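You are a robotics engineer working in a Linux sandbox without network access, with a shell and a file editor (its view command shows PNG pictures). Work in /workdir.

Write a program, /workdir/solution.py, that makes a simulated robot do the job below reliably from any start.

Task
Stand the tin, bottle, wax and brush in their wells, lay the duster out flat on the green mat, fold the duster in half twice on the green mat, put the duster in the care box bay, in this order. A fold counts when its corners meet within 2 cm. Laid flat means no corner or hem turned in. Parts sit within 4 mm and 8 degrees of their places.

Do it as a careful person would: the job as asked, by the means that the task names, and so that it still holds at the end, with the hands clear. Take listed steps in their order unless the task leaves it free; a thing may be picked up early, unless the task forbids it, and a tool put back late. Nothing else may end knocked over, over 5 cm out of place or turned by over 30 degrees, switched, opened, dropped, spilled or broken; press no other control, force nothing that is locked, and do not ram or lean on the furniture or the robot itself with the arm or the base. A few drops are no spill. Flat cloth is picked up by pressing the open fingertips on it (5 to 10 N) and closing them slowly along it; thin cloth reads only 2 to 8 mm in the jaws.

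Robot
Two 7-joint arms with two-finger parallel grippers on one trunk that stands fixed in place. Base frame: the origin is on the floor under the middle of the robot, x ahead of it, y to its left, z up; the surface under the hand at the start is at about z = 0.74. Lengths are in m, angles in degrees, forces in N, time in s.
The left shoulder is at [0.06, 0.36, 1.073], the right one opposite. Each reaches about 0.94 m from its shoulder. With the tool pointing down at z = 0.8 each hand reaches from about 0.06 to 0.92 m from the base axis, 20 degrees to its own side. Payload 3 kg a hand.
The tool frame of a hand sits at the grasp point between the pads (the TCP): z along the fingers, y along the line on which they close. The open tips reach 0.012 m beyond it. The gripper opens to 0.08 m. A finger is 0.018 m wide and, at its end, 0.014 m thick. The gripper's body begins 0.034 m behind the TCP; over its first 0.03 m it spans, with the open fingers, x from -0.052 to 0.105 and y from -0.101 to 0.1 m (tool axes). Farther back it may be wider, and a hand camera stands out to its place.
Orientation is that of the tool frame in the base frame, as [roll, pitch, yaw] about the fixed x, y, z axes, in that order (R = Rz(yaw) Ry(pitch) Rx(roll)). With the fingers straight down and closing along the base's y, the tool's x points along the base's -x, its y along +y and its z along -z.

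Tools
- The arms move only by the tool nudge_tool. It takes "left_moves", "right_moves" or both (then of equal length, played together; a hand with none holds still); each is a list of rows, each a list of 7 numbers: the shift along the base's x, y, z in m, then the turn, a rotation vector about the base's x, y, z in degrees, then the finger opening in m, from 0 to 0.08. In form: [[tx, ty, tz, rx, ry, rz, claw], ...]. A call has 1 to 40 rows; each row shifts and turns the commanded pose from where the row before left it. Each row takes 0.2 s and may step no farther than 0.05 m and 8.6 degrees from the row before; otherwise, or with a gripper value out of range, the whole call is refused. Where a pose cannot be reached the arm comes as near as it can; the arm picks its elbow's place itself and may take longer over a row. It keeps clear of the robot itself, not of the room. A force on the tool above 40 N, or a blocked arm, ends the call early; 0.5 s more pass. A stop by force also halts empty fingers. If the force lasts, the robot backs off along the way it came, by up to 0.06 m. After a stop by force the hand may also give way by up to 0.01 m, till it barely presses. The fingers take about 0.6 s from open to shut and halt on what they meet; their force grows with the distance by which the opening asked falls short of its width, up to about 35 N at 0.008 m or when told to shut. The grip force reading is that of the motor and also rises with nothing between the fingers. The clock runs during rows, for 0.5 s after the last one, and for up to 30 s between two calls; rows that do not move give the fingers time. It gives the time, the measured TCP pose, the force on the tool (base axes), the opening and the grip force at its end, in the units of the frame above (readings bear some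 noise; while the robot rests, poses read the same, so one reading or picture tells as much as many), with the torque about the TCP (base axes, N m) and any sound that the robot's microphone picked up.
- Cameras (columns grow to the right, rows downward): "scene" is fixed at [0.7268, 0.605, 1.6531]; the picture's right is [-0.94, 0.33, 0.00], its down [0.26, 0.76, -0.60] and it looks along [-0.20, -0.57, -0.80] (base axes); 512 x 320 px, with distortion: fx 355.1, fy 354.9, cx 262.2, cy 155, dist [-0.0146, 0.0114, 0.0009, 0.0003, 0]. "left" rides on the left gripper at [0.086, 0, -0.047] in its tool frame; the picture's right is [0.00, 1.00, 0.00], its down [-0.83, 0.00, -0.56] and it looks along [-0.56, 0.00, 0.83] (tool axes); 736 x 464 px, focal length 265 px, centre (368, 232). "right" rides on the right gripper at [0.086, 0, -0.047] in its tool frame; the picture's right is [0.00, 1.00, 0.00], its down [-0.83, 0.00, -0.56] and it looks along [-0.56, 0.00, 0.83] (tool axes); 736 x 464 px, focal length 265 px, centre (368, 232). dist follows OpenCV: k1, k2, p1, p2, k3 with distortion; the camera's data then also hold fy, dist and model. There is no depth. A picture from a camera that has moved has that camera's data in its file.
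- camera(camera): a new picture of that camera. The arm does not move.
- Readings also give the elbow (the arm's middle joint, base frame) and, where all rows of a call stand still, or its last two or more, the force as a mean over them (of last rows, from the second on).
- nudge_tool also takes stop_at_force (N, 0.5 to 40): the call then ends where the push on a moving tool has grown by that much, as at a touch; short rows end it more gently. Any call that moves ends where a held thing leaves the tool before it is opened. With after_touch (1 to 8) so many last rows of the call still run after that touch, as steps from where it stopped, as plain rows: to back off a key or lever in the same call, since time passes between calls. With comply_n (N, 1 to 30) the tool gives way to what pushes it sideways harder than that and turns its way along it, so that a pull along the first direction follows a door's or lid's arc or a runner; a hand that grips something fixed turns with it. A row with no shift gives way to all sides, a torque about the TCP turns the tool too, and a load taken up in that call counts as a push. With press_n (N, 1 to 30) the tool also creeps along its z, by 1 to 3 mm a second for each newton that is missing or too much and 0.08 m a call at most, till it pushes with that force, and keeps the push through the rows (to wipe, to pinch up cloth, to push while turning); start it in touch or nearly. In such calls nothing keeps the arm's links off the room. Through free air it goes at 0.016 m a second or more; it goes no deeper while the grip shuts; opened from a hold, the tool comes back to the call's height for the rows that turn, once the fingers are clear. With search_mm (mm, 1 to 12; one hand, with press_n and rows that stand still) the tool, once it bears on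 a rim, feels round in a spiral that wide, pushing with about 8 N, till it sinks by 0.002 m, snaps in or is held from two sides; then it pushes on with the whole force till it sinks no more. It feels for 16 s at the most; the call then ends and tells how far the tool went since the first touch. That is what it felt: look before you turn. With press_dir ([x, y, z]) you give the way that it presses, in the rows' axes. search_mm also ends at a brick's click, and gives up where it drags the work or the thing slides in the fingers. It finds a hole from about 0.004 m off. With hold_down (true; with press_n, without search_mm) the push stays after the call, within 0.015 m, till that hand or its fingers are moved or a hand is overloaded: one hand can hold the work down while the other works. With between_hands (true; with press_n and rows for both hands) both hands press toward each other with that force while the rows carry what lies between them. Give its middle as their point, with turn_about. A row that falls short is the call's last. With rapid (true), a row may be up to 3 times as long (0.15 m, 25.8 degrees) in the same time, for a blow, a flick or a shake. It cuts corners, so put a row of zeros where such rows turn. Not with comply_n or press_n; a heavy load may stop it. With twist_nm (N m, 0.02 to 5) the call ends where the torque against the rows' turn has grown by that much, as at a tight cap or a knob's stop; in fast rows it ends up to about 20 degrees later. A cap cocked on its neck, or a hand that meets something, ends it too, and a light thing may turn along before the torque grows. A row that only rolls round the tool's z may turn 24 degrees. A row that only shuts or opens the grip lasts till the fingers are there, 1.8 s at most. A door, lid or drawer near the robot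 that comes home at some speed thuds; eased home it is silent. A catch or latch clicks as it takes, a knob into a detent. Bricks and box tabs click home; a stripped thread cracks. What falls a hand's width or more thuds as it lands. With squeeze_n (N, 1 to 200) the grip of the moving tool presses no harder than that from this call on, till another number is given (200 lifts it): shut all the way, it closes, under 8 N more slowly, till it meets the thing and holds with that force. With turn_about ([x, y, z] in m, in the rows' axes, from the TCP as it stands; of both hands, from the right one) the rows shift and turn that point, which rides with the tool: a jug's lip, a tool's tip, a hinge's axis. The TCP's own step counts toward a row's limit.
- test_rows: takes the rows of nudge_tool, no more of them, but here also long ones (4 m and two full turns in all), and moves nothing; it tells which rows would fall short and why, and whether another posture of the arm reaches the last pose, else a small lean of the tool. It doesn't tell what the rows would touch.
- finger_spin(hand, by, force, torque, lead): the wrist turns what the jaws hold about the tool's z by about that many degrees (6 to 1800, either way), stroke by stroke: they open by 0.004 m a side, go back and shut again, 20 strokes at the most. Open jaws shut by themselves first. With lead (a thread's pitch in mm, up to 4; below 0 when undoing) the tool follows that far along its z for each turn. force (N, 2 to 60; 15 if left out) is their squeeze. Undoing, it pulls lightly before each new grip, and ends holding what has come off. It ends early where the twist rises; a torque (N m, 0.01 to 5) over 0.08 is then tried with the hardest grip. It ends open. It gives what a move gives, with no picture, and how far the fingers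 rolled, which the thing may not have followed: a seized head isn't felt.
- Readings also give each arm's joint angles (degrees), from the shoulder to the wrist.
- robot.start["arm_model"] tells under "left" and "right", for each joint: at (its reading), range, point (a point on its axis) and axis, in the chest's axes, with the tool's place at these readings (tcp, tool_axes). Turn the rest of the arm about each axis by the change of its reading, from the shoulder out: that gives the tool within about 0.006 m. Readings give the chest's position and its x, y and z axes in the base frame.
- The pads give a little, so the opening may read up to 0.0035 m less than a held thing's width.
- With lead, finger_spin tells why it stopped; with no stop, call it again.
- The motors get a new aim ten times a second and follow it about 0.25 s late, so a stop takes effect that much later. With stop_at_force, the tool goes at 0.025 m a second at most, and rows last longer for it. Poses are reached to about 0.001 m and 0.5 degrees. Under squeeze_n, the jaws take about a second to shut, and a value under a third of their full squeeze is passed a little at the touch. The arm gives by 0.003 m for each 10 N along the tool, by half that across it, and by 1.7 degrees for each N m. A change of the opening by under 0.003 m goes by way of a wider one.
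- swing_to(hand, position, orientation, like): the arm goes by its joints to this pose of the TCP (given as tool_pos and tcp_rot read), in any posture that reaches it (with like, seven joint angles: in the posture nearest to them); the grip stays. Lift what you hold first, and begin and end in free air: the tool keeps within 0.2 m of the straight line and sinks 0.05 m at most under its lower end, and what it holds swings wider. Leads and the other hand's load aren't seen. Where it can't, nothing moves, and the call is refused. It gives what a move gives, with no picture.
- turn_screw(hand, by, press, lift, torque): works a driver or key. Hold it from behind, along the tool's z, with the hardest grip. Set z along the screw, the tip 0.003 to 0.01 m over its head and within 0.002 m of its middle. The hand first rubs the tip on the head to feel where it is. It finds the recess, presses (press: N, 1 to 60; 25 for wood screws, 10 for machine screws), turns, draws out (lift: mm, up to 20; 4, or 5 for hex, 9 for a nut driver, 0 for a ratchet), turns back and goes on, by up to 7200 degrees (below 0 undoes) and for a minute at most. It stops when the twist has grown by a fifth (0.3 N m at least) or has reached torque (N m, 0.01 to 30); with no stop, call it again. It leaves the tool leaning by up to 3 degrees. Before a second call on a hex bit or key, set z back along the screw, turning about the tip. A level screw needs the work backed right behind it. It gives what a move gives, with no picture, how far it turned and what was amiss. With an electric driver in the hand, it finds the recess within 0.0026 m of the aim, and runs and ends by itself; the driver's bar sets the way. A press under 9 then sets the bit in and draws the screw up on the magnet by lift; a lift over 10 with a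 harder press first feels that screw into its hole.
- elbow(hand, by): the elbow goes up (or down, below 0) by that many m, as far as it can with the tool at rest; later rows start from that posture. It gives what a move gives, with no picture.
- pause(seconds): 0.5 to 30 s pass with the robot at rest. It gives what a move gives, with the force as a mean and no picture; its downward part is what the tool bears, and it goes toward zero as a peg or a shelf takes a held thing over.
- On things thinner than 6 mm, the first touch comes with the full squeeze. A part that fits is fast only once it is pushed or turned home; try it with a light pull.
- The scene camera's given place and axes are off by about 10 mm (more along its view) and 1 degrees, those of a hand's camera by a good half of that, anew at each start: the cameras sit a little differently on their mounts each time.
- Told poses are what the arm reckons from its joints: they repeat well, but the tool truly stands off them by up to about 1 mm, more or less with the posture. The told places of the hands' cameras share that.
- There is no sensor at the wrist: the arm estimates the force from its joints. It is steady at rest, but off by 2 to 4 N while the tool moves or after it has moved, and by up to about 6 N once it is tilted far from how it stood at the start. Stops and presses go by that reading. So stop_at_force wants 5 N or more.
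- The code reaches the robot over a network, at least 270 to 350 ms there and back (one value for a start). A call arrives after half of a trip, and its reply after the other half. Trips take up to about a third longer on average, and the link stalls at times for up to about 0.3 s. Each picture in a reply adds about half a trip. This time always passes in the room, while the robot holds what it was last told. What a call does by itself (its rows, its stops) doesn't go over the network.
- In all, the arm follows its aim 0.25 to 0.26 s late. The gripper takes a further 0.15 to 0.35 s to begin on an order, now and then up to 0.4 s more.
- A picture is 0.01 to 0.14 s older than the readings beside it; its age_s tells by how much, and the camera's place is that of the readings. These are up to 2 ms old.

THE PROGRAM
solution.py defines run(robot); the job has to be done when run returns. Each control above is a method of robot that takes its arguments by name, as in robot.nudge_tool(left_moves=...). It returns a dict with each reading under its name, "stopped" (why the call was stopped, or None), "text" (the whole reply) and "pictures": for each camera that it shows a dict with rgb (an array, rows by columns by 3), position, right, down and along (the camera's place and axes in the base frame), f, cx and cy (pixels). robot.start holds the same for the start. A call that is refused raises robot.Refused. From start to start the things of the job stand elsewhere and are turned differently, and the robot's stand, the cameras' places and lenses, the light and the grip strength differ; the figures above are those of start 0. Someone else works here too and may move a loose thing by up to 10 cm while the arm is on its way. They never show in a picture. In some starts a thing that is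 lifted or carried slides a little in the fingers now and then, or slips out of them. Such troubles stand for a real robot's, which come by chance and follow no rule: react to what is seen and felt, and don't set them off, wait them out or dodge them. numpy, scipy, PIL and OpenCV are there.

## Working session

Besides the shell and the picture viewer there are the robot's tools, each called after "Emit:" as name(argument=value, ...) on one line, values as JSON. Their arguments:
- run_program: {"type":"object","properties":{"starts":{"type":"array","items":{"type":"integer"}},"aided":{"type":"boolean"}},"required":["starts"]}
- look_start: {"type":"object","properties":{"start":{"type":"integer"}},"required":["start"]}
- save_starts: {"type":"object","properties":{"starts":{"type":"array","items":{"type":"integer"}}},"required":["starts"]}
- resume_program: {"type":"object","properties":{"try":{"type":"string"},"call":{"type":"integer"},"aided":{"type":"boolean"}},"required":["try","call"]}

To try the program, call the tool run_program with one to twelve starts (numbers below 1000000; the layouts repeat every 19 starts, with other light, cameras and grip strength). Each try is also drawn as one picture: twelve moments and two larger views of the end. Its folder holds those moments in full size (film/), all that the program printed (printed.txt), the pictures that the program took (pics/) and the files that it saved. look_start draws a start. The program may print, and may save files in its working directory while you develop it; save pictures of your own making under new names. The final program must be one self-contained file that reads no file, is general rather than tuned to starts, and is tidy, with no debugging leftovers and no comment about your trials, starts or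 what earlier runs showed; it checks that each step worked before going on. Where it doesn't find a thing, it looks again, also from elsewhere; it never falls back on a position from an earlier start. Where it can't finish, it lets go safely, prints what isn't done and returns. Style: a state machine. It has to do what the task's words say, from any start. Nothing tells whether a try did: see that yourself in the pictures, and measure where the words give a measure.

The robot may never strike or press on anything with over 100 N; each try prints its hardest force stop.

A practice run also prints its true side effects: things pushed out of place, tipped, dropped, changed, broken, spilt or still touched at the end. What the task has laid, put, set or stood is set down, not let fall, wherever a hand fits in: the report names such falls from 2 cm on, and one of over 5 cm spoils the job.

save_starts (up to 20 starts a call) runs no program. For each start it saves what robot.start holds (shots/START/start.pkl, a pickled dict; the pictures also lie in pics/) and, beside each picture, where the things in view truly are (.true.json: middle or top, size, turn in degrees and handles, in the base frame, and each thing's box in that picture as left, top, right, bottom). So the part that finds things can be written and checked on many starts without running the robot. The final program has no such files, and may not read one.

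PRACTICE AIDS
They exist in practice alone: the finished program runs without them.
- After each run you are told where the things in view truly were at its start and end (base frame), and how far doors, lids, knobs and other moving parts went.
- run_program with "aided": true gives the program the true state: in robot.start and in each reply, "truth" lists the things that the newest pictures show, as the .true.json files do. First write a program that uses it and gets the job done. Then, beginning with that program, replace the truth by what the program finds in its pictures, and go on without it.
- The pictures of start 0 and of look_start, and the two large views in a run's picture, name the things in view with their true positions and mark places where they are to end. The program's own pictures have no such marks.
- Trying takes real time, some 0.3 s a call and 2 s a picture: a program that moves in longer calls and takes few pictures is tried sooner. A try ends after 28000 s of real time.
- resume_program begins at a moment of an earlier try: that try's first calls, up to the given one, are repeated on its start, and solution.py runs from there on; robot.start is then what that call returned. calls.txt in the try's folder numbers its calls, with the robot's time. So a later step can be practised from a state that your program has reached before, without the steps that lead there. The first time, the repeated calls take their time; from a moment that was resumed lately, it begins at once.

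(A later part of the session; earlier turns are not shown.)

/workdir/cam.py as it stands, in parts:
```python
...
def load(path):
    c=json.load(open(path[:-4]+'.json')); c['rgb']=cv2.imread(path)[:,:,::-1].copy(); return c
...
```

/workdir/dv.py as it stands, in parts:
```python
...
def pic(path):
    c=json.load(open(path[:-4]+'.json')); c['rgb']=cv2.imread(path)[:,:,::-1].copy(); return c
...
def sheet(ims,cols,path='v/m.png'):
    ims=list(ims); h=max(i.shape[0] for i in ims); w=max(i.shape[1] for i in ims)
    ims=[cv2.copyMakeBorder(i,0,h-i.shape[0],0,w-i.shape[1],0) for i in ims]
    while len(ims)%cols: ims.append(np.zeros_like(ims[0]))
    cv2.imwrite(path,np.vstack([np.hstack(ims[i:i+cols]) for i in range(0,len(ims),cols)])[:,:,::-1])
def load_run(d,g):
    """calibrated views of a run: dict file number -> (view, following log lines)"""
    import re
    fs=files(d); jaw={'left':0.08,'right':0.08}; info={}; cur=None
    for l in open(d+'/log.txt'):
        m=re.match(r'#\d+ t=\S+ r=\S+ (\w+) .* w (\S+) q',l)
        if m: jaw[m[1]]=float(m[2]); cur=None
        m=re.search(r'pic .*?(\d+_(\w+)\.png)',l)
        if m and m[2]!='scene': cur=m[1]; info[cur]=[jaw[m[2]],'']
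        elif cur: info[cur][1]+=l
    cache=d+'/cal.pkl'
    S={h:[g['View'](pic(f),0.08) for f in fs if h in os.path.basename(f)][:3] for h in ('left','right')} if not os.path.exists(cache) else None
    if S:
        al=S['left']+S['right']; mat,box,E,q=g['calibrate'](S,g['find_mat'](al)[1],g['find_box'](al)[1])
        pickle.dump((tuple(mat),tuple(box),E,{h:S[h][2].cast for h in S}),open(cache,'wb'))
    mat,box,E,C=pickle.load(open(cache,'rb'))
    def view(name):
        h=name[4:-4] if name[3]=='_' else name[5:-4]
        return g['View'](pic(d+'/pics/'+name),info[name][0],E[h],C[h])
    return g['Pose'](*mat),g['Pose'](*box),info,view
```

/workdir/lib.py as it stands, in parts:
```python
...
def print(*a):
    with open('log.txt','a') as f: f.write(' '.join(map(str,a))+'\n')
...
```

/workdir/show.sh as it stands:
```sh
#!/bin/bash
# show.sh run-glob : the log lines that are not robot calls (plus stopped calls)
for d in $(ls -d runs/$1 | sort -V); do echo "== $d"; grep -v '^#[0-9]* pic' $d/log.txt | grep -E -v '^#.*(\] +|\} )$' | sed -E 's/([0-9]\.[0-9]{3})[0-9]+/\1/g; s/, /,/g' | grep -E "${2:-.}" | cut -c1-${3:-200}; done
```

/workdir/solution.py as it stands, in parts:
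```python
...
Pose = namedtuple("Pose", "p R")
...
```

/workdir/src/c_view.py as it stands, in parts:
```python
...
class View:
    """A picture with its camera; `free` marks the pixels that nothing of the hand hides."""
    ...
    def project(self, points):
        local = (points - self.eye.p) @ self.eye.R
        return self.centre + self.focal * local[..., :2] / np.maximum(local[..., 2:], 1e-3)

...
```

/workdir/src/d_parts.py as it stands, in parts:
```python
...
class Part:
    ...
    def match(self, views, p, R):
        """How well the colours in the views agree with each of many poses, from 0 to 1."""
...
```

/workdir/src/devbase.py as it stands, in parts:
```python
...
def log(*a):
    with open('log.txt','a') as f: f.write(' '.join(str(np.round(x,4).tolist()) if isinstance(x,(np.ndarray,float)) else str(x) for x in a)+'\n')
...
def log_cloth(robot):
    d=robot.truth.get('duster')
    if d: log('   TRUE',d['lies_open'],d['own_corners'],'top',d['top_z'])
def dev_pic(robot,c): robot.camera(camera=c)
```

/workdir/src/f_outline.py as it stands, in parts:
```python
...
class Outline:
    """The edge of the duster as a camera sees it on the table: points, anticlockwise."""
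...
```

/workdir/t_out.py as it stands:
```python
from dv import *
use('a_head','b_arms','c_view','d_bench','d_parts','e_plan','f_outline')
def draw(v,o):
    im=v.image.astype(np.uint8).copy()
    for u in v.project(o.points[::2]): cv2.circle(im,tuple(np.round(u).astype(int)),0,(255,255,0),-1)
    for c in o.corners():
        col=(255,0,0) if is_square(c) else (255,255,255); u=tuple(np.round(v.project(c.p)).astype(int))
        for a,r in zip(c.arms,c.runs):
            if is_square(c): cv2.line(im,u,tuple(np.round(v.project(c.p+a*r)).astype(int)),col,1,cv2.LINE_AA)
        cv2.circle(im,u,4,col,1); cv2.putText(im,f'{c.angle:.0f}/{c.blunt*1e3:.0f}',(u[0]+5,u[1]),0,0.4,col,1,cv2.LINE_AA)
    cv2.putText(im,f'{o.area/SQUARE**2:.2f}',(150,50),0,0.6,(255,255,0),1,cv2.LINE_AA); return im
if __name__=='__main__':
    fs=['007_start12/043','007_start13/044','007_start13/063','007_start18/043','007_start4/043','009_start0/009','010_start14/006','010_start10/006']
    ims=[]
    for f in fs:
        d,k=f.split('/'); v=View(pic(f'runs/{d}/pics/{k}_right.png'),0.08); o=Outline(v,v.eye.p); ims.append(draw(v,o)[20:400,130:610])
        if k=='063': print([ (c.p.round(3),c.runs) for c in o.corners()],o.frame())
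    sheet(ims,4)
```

```bash
cd /workdir; ./show.sh '011_*' 'SETB|ACT|TRUE|shift|pinched|laid|folded|passed|changed|left the|test' 150
```

```text
== runs/011_start3
   TRUE 0.2 [[0.615,-0.166,0.741],[0.624,-0.263,0.741],[0.706,-0.378,0.741],[0.566,-0.225,0.741]] top 0.797
ACT corner
shift right [11.934,-14.607,0.0] 2.367
pinched [0.0]
   TRUE 0.2 [[0.612,-0.161,0.741],[0.631,-0.252,0.741],[0.706,-0.379,0.741],[0.577,-0.211,0.741]] top 0.788
SETBACK the fingers took up no cloth
   TRUE 0.21 [[0.623,-0.152,0.742],[0.618,-0.263,0.741],[0.706,-0.377,0.741],[0.565,-0.218,0.744]] top 0.786
ACT corner
shift right [-1.679,8.853,0.0] 1.973
pinched [0.010]
   TRUE 0.21 [[0.638,-0.139,0.741],[0.62,-0.263,0.741],[0.706,-0.377,0.741],[0.567,-0.219,0.741]] top 0.786
   TRUE 0.38 [[0.592,-0.466,0.761],[0.501,-0.206,0.752],[0.506,-0.212,0.743],[0.422,-0.304,0.743]] top 0.768
ACT corner
shift right [1.318,1.499,0.0] 0.565
pinched [0.004]
   TRUE 0.37 [[0.594,-0.461,0.76],[0.489,-0.208,0.745],[0.499,-0.213,0.743],[0.422,-0.305,0.743]] top 0.768
   TRUE 0.37 [[0.46,-0.23,0.768],[0.571,-0.424,0.741],[0.596,-0.322,0.741],[0.392,-0.242,0.695]] top 0.774
ACT corner
shift right [-0.108,-0.021,0.0] 0.625
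pinched [0.003]
   TRUE 0.38 [[0.459,-0.225,0.763],[0.571,-0.424,0.741],[0.596,-0.307,0.74],[0.39,-0.239,0.696]] top 0.773
   TRUE 0.47 [[0.49,-0.121,0.744],[0.613,-0.251,0.741],[0.562,-0.446,0.743],[0.461,-0.22,0.749]] top 0.772
ACT hem
shift left [0.760,-0.409,0.0] 0.622
shift right [-2.698,16.269,0.0] 1.197
pinched [0.009,0.006]
   TRUE 0.43 [[0.478,-0.124,0.745],[0.609,-0.261,0.741],[0.569,-0.469,0.742],[0.447,-0.226,0.742]] top 0.774
laid at [('left',array([ 0.730,-0.110, 0.770]),8.840),('right',array([ 0.730,-0.320, 0.769]),0.509)]
   TRUE 0.67 [[0.492,-0.131,0.743],[0.533,-0.338,0.741],[0.779,-0.36,0.741],[0.747,-0.099,0.741]] top 0.779
ACT hem
shift left [-0.219,0.011,0.0] 0.639
shift right [-4.130,8.930,0.0] 2.144
pinched [0.001,0.004]
   TRUE 0.67 [[0.503,-0.129,0.754],[0.551,-0.337,0.74],[0.778,-0.361,0.741],[0.748,-0.099,0.741]] top 0.774
laid at [('left',array([ 0.726,-0.119 , 0.772]),8.815),('right',array([ 0.725,-0.304 , 0.771 ]),0.223)]
   TRUE 0.86 [[0.743,-0.094,0.743],[0.747,-0.318,0.764],[0.505,-0.418,0.741],[0.449,-0.127,0.743]] top 0.766
== runs/011_start7
   TRUE 0.22 [[0.635,-0.095,0.744],[0.692,-0.233,0.741],[0.85,-0.225,0.741],[0.631,-0.231,0.754]] top 0.811
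ACT corner
shift right [-2.333,0.335,0.0] 2.516
pinched [0.0]
   TRUE 0.22 [[0.633,-0.099,0.747],[0.694,-0.232,0.741],[0.858,-0.217,0.741],[0.639,-0.235,0.755]] top 0.791
SETBACK the fingers took up no cloth
   TRUE 0.23 [[0.635,-0.097,0.747],[0.693,-0.232,0.741],[0.851,-0.23,0.741],[0.635,-0.234,0.753]] top 0.791
ACT corner
shift right [-0.143,-1.013,0.0] 0.701
pinched [0.0]
   TRUE 0.23 [[0.632,-0.103,0.749],[0.694,-0.232,0.741],[0.862,-0.222,0.741],[0.642,-0.238,0.756]] top 0.791
SETBACK the fingers took up no cloth
   TRUE 0.22 [[0.633,-0.1,0.749],[0.694,-0.232,0.741],[0.854,-0.233,0.741],[0.637,-0.235,0.755]] top 0.791
ACT corner
shift right [0.241,-1.249,0.0] 0.715
pinched [0.0]
   TRUE 0.23 [[0.632,-0.104,0.75],[0.694,-0.233,0.741],[0.864,-0.226,0.741],[0.645,-0.238,0.757]] top 0.791
SETBACK the fingers took up no cloth
   TRUE 0.23 [[0.633,-0.102,0.75],[0.694,-0.232,0.741],[0.859,-0.233,0.741],[0.64,-0.236,0.757]] top 0.791
== runs/011_start8
   TRUE 0.17 [[0.525,-0.079,0.741],[0.509,-0.202,0.741],[0.632,-0.244,0.743],[0.49,-0.17,0.755]] top 0.811
ACT corner
shift right [6.678,7.649,0.0] 2.313
pinched [0.002]
   TRUE 0.18 [[0.532,-0.082,0.741],[0.51,-0.201,0.741],[0.632,-0.244,0.743],[0.489,-0.168,0.754]] top 0.806
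   TRUE 0.41 [[0.518,-0.404,0.745],[0.471,-0.132,0.744],[0.56,-0.099,0.744],[0.364,-0.217,0.743]] top 0.771
ACT hem
SETBACK the left arm fell short
   TRUE 0.41 [[0.518,-0.404,0.745],[0.471,-0.132,0.744],[0.56,-0.099,0.744],[0.364,-0.217,0.743]] top 0.771
ACT hem
SETBACK the left arm fell short
   TRUE 0.41 [[0.518,-0.404,0.745],[0.471,-0.132,0.744],[0.56,-0.099,0.744],[0.364,-0.217,0.743]] top 0.771
ACT corner
shift right [-1.217,-3.078,0.0] 1.974
pinched [0.003]
   TRUE 0.4 [[0.518,-0.403,0.745],[0.471,-0.133,0.744],[0.567,-0.109,0.753],[0.364,-0.217,0.743]] top 0.77
   TRUE 0.36 [[0.497,-0.068,0.751],[0.52,-0.254,0.741],[0.536,-0.409,0.744],[0.386,-0.201,0.741]] top 0.769
ACT corner
shift right [5.567,-4.733,0.0] 2.053
pinched [0.003]
   TRUE 0.35 [[0.49,-0.086,0.741],[0.523,-0.253,0.741],[0.533,-0.397,0.743],[0.375,-0.196,0.741]] top 0.768
   TRUE 0.47 [[0.487,-0.417,0.762],[0.435,-0.15,0.752],[0.444,-0.036,0.745],[0.358,-0.212,0.743]] top 0.762
ACT hem
SETBACK the left arm fell short
   TRUE 0.47 [[0.487,-0.417,0.762],[0.435,-0.15,0.752],[0.444,-0.036,0.745],[0.358,-0.212,0.743]] top 0.762
== runs/011_start9
   TRUE 0.33 [[0.683,-0.201,0.745],[0.684,-0.308,0.741],[0.772,-0.44,0.741],[0.565,-0.34,0.741]] top 0.795
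ACT corner
shift right [-0.029,0.152,0.0] 0.577
pinched [0.002]
   TRUE 0.31 [[0.683,-0.201,0.745],[0.684,-0.308,0.741],[0.763,-0.445,0.741],[0.563,-0.346,0.741]] top 0.795
   TRUE 0.52 [[0.572,-0.109,0.746],[0.612,-0.301,0.741],[0.602,-0.515,0.741],[0.579,-0.323,0.742]] top 0.765
ACT kite
shift left [-1.893,-4.024,0.0] 0.636
shift right [-6.018,10.502,0.0] 2.075
pinched [0.002,0.004]
   TRUE 0.46 [[0.556,-0.109,0.743],[0.606,-0.303,0.741],[0.591,-0.508,0.743],[0.577,-0.319,0.743]] top 0.761
laid at [('left',array([ 0.687,-0.142, 0.772]),2.729),('right',array([ 0.795,-0.416, 0.771]),0.141)]
   TRUE 0.64 [[0.599,-0.084,0.741],[0.548,-0.369,0.747],[0.828,-0.434,0.746],[0.606,-0.258,0.742]] top 0.774
ACT hem
shift left [0.346,-2.029,0.0] 0.633
shift right [0.167,-0.440,0.0] 0.43
pinched [0.002,0.003]
   TRUE 0.61 [[0.612,-0.087,0.741],[0.563,-0.36,0.762],[0.819,-0.429,0.747],[0.599,-0.258,0.742]] top 0.774
laid at [('left',array([ 0.754,-0.119, 0.769]),17.524),('right',array([ 0.755,-0.373, 0.772]),0.400)]
   TRUE 0.98 [[0.785,-0.108,0.757],[0.789,-0.395,0.741],[0.496,-0.401,0.744],[0.5,-0.112,0.741]] top 0.757
ACT fold1
shift left [0.040,0.154,0.0] 0.267
shift right [0.765,-0.955,0.0] 0.371
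pinched [0.002,0.009]
   TRUE 0.95 [[0.771,-0.104,0.757],[0.779,-0.397,0.741],[0.503,-0.4,0.756],[0.513,-0.114,0.741]] top 0.757
folded at [('left',array([ 0.759,-0.119, 0.769]),17.719),('right',array([ 0.752,-0.380, 0.768]),0.608)]
   TRUE 0.51 [[0.783,-0.106,0.742],[0.773,-0.399,0.741],[0.787,-0.4,0.745],[0.783,-0.111,0.758]] top 0.758
ACT fold2
shift right [0.081,0.207,0.0] 0.287
pinched [0.002]
   TRUE 0.52 [[0.783,-0.113,0.742],[0.771,-0.409,0.741],[0.789,-0.409,0.748],[0.785,-0.12,0.758]] top 0.758
folded at [('right',array([ 0.721,-0.127, 0.768]),0.4)]
   TRUE 0.33 [[0.783,-0.113,0.741],[0.808,-0.29,0.741],[0.786,-0.118,0.744],[0.796,-0.119,0.75]] top 0.773
ACT stow
shift right [0.697,0.234,0.0] 0.475
pinched [0.003]
   TRUE 0.33 [[0.783,-0.103,0.742],[0.81,-0.281,0.741],[0.784,-0.106,0.756],[0.792,-0.111,0.758]] top 0.772
   TRUE 0.36 [[0.796,-0.007,0.769],[0.744,-0.067,0.769],[0.74,0.144,0.752],[0.747,0.143,0.757]] top 0.8
   TRUE 0.36 [[0.796,-0.007,0.769],[0.744,-0.067,0.769],[0.74,0.144,0.752],[0.747,0.143,0.757]] top 0.8
```

```bash
cd /workdir && cat > tops.py <<'EOF'
# tops.py run-glob cols scale : the top views of the duster with outlines and true corners
from t_out import *
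import re
def shots(d):
    out={}
    with open(d+'/shots.pkl','rb') as f:
        while True:
            try: s=pickle.load(f); out[os.path.basename(s['file'])]=s
            except EOFError: return out
def views(d,tag='outline'):
    E,C,mat,box=pickle.load(open(d+'/cal.dev','rb')); S=shots(d); L=open(d+'/log.txt').read().split('\n')
    for i,l in enumerate(L):
        m=re.search(r'pic (\d+_(left|right)\.png)',l)
        if m and re.match(tag,L[i+1]):
            act=next((x for x in L[i+2:i+5] if x.startswith('ACT')),'')
            yield m[1],View(pic(d+'/pics/'+m[1]),S[m[1]]['jaw'],E[m[2]],C[m[2]]),S[m[1]]['truth'].get('duster'),act,Pose(*mat)
if __name__=='__main__':
    ims=[]; cols=int(sys.argv[2]); sc=float(sys.argv[3]); sel=sys.argv[4] if len(sys.argv)>4 else ':'
    for d in sorted(glob.glob('runs/'+sys.argv[1]),key=lambda s:int(s.split('start')[-1])):
        row=[]
        for name,v,t,act,mat in eval('list(views(d))['+sel+']'):
            try: im=draw(v,Outline(v,mat.p-[0.1,0,0]))
            except Setback: im=v.image.astype(np.uint8)
            for c in (t['own_corners'] if t else []): cv2.drawMarker(im,tuple(np.round(v.project(np.array(c))).astype(int)),(255,0,255),1,6)
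            im=im[15:345,175:575].copy(); cv2.putText(im,f"{d.split('start')[-1]}/{name[:3]} {act[4:]} {t['lies_open'] if t else ''}",(4,320),0,0.7,(255,255,0),2,cv2.LINE_AA)
            row.append(cv2.resize(im,None,fx=sc,fy=sc,interpolation=cv2.INTER_AREA))
        ims+=row
    sheet(ims,cols); print(len(ims))
EOF
python3 tops.py '011_*' 6 0.8
```

```text
26
```

View /workdir/v/m.png

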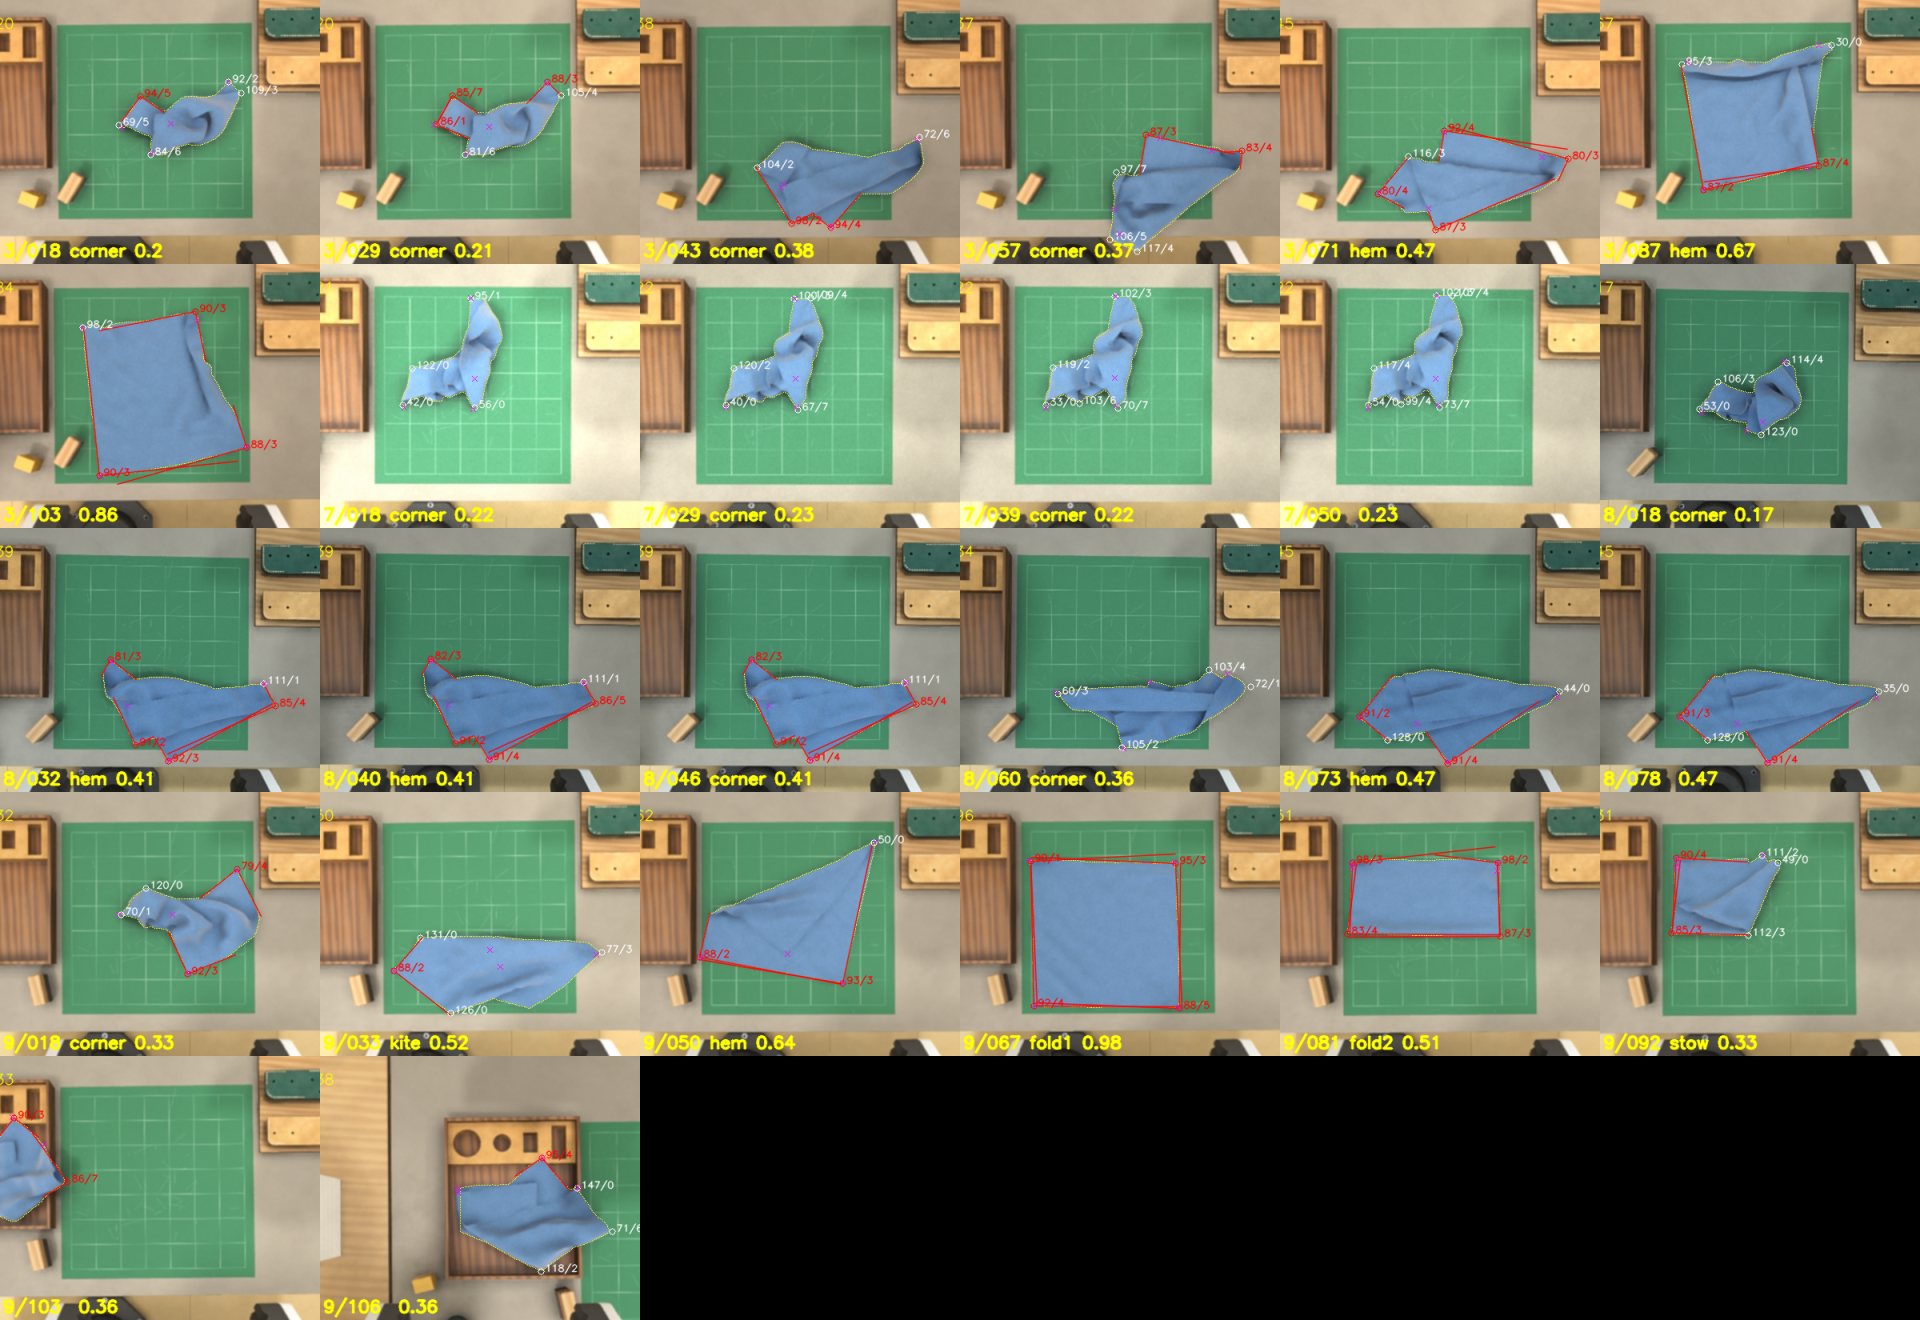

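```bash
cd /workdir; ls; wc -l src/*; cat src/a_head* src/b_arms*
```

```text
__pycache__
build.py
cal8.pkl
cam.py
col8.pkl
dv.py
kin.py
lg.py
lib.py
mont.py
pics
poses8.pkl
runs
shots
show.sh
solution.py
src
start0
t_box.py
t_box2.py
t_cal.py
t_col.py
t_dbg.py
t_det.py
t_lab.py
t_one.py
t_out.py
t_parts.py
t_plan.py
t_v.py
t_well.py
tops.py
v
   92 src/a_head.py
  158 src/b_arms.py
  234 src/c_view.py
  105 src/d_bench.py
  196 src/d_parts.py
   40 src/devbase.py
  192 src/e_plan.py
   99 src/exp1.py
   20 src/exp2.py
   19 src/exp3.py
   20 src/exp4.py
   84 src/f_outline.py
  211 src/g_seat.py
  266 src/h_cloth.py
 1736 total
import copy
import itertools
from collections import namedtuple

import cv2
import numpy as np
from scipy import ndimage
from scipy.spatial import ConvexHull, cKDTree
from scipy.spatial.transform import Rotation

HANDS = ("left", "right")
SIDE = {"left": 1, "right": -1}
OTHER = {"left": "right", "right": "left"}
TABLE_Z = 0.74
UP = np.array([0.0, 0.0, 1.0])


class Setback(Exception):
    """A step did not work; the state machine looks again and goes on from what it sees."""


# ------------------------------------------------------------------ geometry

Pose = namedtuple("Pose", "p R")
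DOWN = np.diag([-1.0, 1.0, -1.0])


def turn(vector):
    """Rotation matrix of a rotation vector in degrees."""
    return Rotation.from_rotvec(np.asarray(vector, float), degrees=True).as_matrix()


def turn_of(R):
    return Rotation.from_matrix(R).as_rotvec(degrees=True)


def compass(angle):
    return np.array([np.cos(np.radians(angle)), np.sin(np.radians(angle)), 0.0])


def bearing(v):
    return float(np.degrees(np.arctan2(v[1], v[0])))


def wrap(angle, period=360.0):
    return (angle + period / 2) % period - period / 2


def norm(v):
    return float(np.linalg.norm(v))


def unit(v):
    return np.asarray(v, float) / max(norm(v), 1e-9)


def at_height(p, z):
    return np.array([p[0], p[1], z])


def placed(pose, points):
    """Points given in the frame of a pose, in the base frame."""
    return pose.p + np.asarray(points) @ pose.R.T


def chain(a, b):
    """Pose b, given in the frame of pose a, in the base frame."""
    return Pose(placed(a, b.p), a.R @ b.R)


def inverse(pose):
    return Pose(-pose.p @ pose.R, pose.R.T)


def level_pose(x, y, yaw, z=TABLE_Z):
    return Pose(np.array([x, y, z]), turn(yaw * UP))


def tool(yaw, lean=0.0, heading=None):
    """Tool turned by yaw from straight down, its fingers then swung by lean towards heading.

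    At yaw 0 the jaws close along y and the camera is on the robot's side.  With the heading
    left out, a positive lean lowers the camera and a negative one raises it.
    """
    heading = yaw if heading is None else heading
    return turn(lean * compass(heading - 90)) @ turn(yaw * UP) @ DOWN


def tilt_and_yaw(R):
    axis = np.cross(-UP, R[:, 2])
    tilt = unit(axis) * np.degrees(np.arctan2(norm(axis), -R[2, 2]))
    return tilt, bearing(-(turn(-tilt) @ R)[:, 0])


# ------------------------------------------------------------------ arms

UPPER_ARM, FOREARM, WRIST_OFFSET, WRIST_TO_TCP = 0.3266, 0.3928, 0.088, 0.207


def shoulder(hand):
    return np.array([0.06, 0.36 * SIDE[hand], 1.073])


def wrist_of(hand, pose):
    """The wrist centre: on a ring round the tool's axis, on the side of the shoulder."""
    z = pose.R[:, 2]
    ring = pose.p - WRIST_TO_TCP * z
    home = shoulder(hand) - ring
    return ring + WRIST_OFFSET * unit(home - (home @ z) * z)


def spare_reach(hand, pose):
    return UPPER_ARM + FOREARM - norm(wrist_of(hand, pose) - shoulder(hand))


def unwound_yaw(hand, pose):
    """Tilt and yaw of a pose, the yaw on the branch that the last joint can reach."""
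    tilt, yaw = tilt_and_yaw(pose.R)
    middle = bearing(pose.p - shoulder(hand)) - 45 * SIDE[hand]
    return tilt, middle + wrap(yaw - middle)


def blend(hand, a, b, shares):
    (tilt_a, yaw_a), (tilt_b, yaw_b) = unwound_yaw(hand, a), unwound_yaw(hand, b)
    return [Pose(a.p + s * (b.p - a.p),
                 turn(tilt_a + s * (tilt_b - tilt_a)) @ tool(yaw_a + s * (yaw_b - yaw_a)))
            for s in shares]


def swept_angle(hand, a, b):
    poses = blend(hand, a, b, np.linspace(0, 1, 9))
    return 8 * max(norm(turn_of(v.R @ u.R.T)) for u, v in zip(poses, poses[1:]))


def elbow_of(hand, wrist):
    """The elbow when it stands straight above the line from the shoulder to the wrist."""
    line = wrist - shoulder(hand)
    along = np.clip((norm(line) ** 2 + UPPER_ARM ** 2 - FOREARM ** 2) / (2 * norm(line)),
                    -UPPER_ARM, UPPER_ARM)
    lift = unit(np.cross(np.cross(line, UP), line)) * np.sqrt(UPPER_ARM ** 2 - along ** 2)
    return shoulder(hand) + along * unit(line) + lift


def within_reach(hand, pose, spare=0.002):
    roll = unwound_yaw(hand, pose)[1] - bearing(pose.p - shoulder(hand)) + 45 * SIDE[hand]
    return spare < spare_reach(hand, pose) < 0.5 and abs(roll) < 155


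def raised(pose, by):
    return Pose(pose.p + by * UP, pose.R)


def still(hand, rows=2):
    """A way point that lets the arm settle."""
    return {hand: None, "rows": rows}


PARK = {h: Pose(np.array([0.4, 0.58 * SIDE[h], 1.02]), tool(-45 * SIDE[h])) for h in HANDS}
PARK_JOINTS = [-33, -21, 0, 149, 0, 53, -78]
CLEAR_Z = 0.9


class Arms:
    """Turns way points into rows, and keeps the newest readings and the commanded poses."""

    def __init__(self, robot):
        self.robot = robot
        self.reading = robot.start
        self.aim = {h: self.pose(h) for h in HANDS}
        self.jaw = {h: float(np.clip(self.width(h), 0, 0.08)) for h in HANDS}

    def pose(self, hand):
        R = Rotation.from_euler("xyz", self.reading[hand + "_tcp_rot"], degrees=True).as_matrix()
        return Pose(np.array(self.reading[hand + "_tool_pos"], float), R)

    def width(self, hand):
        return self.reading[hand + "_width"]

    def _rows(self, way, step, degrees):
        hands = [h for h in HANDS if any(h in point or h + "_jaw" in point for point in way)]
        aim, jaw, rows = dict(self.aim), dict(self.jaw), {h + "_moves": [] for h in hands}
        for point in way:
            goal = {h: aim[h] if point.get(h) is None else point[h] for h in hands}
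            goal = {h: g if isinstance(g, Pose) else Pose(np.array(g, float), aim[h].R)
                    for h, g in goal.items()}
            count = max(max(norm(goal[h].p - aim[h].p) / point.get("step", step),
                            swept_angle(h, aim[h], goal[h]) / degrees) for h in hands)
            count = max(int(np.ceil(count - 1e-6)), point.get("rows", 1))
            for h in hands:
                jaw[h] = float(np.clip(point.get(h + "_jaw", jaw[h]), 0, 0.08))
                poses = blend(h, aim[h], goal[h], np.linspace(0, 1, count + 1))
                rows[h + "_moves"] += [
                    [*map(float, v.p - u.p), *map(float, turn_of(v.R @ u.R.T)), jaw[h]]
                    for u, v in zip(poses, poses[1:])]
                aim[h] = goal[h]
        return rows, {h: aim[h] for h in hands}, jaw

    def feel(self, *way, step=0.049, **options):
        """Go through the way points; gives why the move was stopped, or None.

        A way point maps "left" and "right" to a pose or a position, "left_jaw" and
        "right_jaw" to an opening, and may set its own "step" and least number of "rows".
        """
        rows, aim, self.jaw = self._rows(way, step, 8.3)
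        for first in range(0, max(map(len, rows.values())), 40):
            part = {name: moves[first:first + 40] for name, moves in rows.items()}
            self.reading = self.robot.nudge_tool(**part, **options)
            if self.reading["stopped"]:
                break
        for h in HANDS if self.reading["stopped"] else aim:
            now = self.pose(h)
            as_asked = not self.reading["stopped"] and "press_n" not in options and (
                norm(now.p - aim[h].p) < 0.003 and norm(turn_of(now.R @ aim[h].R.T)) < 1.5)
            self.aim[h] = aim[h] if as_asked else now
        return self.reading["stopped"]

    def move(self, *way, **options):
        """Like feel, for a move that has to arrive."""
        goals = self._rows(way, 1, 180)[1]
        stopped = self.feel(*way, **options)
        if stopped:
            raise Setback(stopped)
        for hand, goal in goals.items():
            if norm(self.pose(hand).p - goal.p) > 0.012:
                raise Setback(f"the {hand} arm fell short")

    def can_follow(self, *way):
        rows = self._rows([{h: point[h] for h in HANDS if h in point} for point in way], 0.3, 45)[0]
        return "short" not in self.robot.test_rows(**rows)["text"]

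    def overhead(self, **goals):
        """Way points that take hands to their goals over the top of everything on the table."""
        def lifted(poses):
            return {h: raised(poses[h], max(0.0, CLEAR_Z - poses[h].p[2])) for h in goals}

        return [lifted(self.aim), lifted(goals), goals]

    def park(self, *hands):
        """Move hands out of the way, and untwist their arms there."""
        away = {h: PARK[h] for h in hands if norm(self.aim[h].p - PARK[h].p) > 0.02}
        if away:
            self.feel(*self.overhead(**away))
        for hand in hands:
            joints = np.array(self.reading[hand + "_joint angles"])
            if abs(joints - PARK_JOINTS).max() > 30:
                angles = Rotation.from_matrix(PARK[hand].R).as_euler("xyz", degrees=True)
                self.reading = self.robot.swing_to(
                    hand=hand, position=PARK[hand].p.tolist(), orientation=angles.tolist(),
                    like=PARK_JOINTS)
                self.aim[hand] = self.pose(hand)
```

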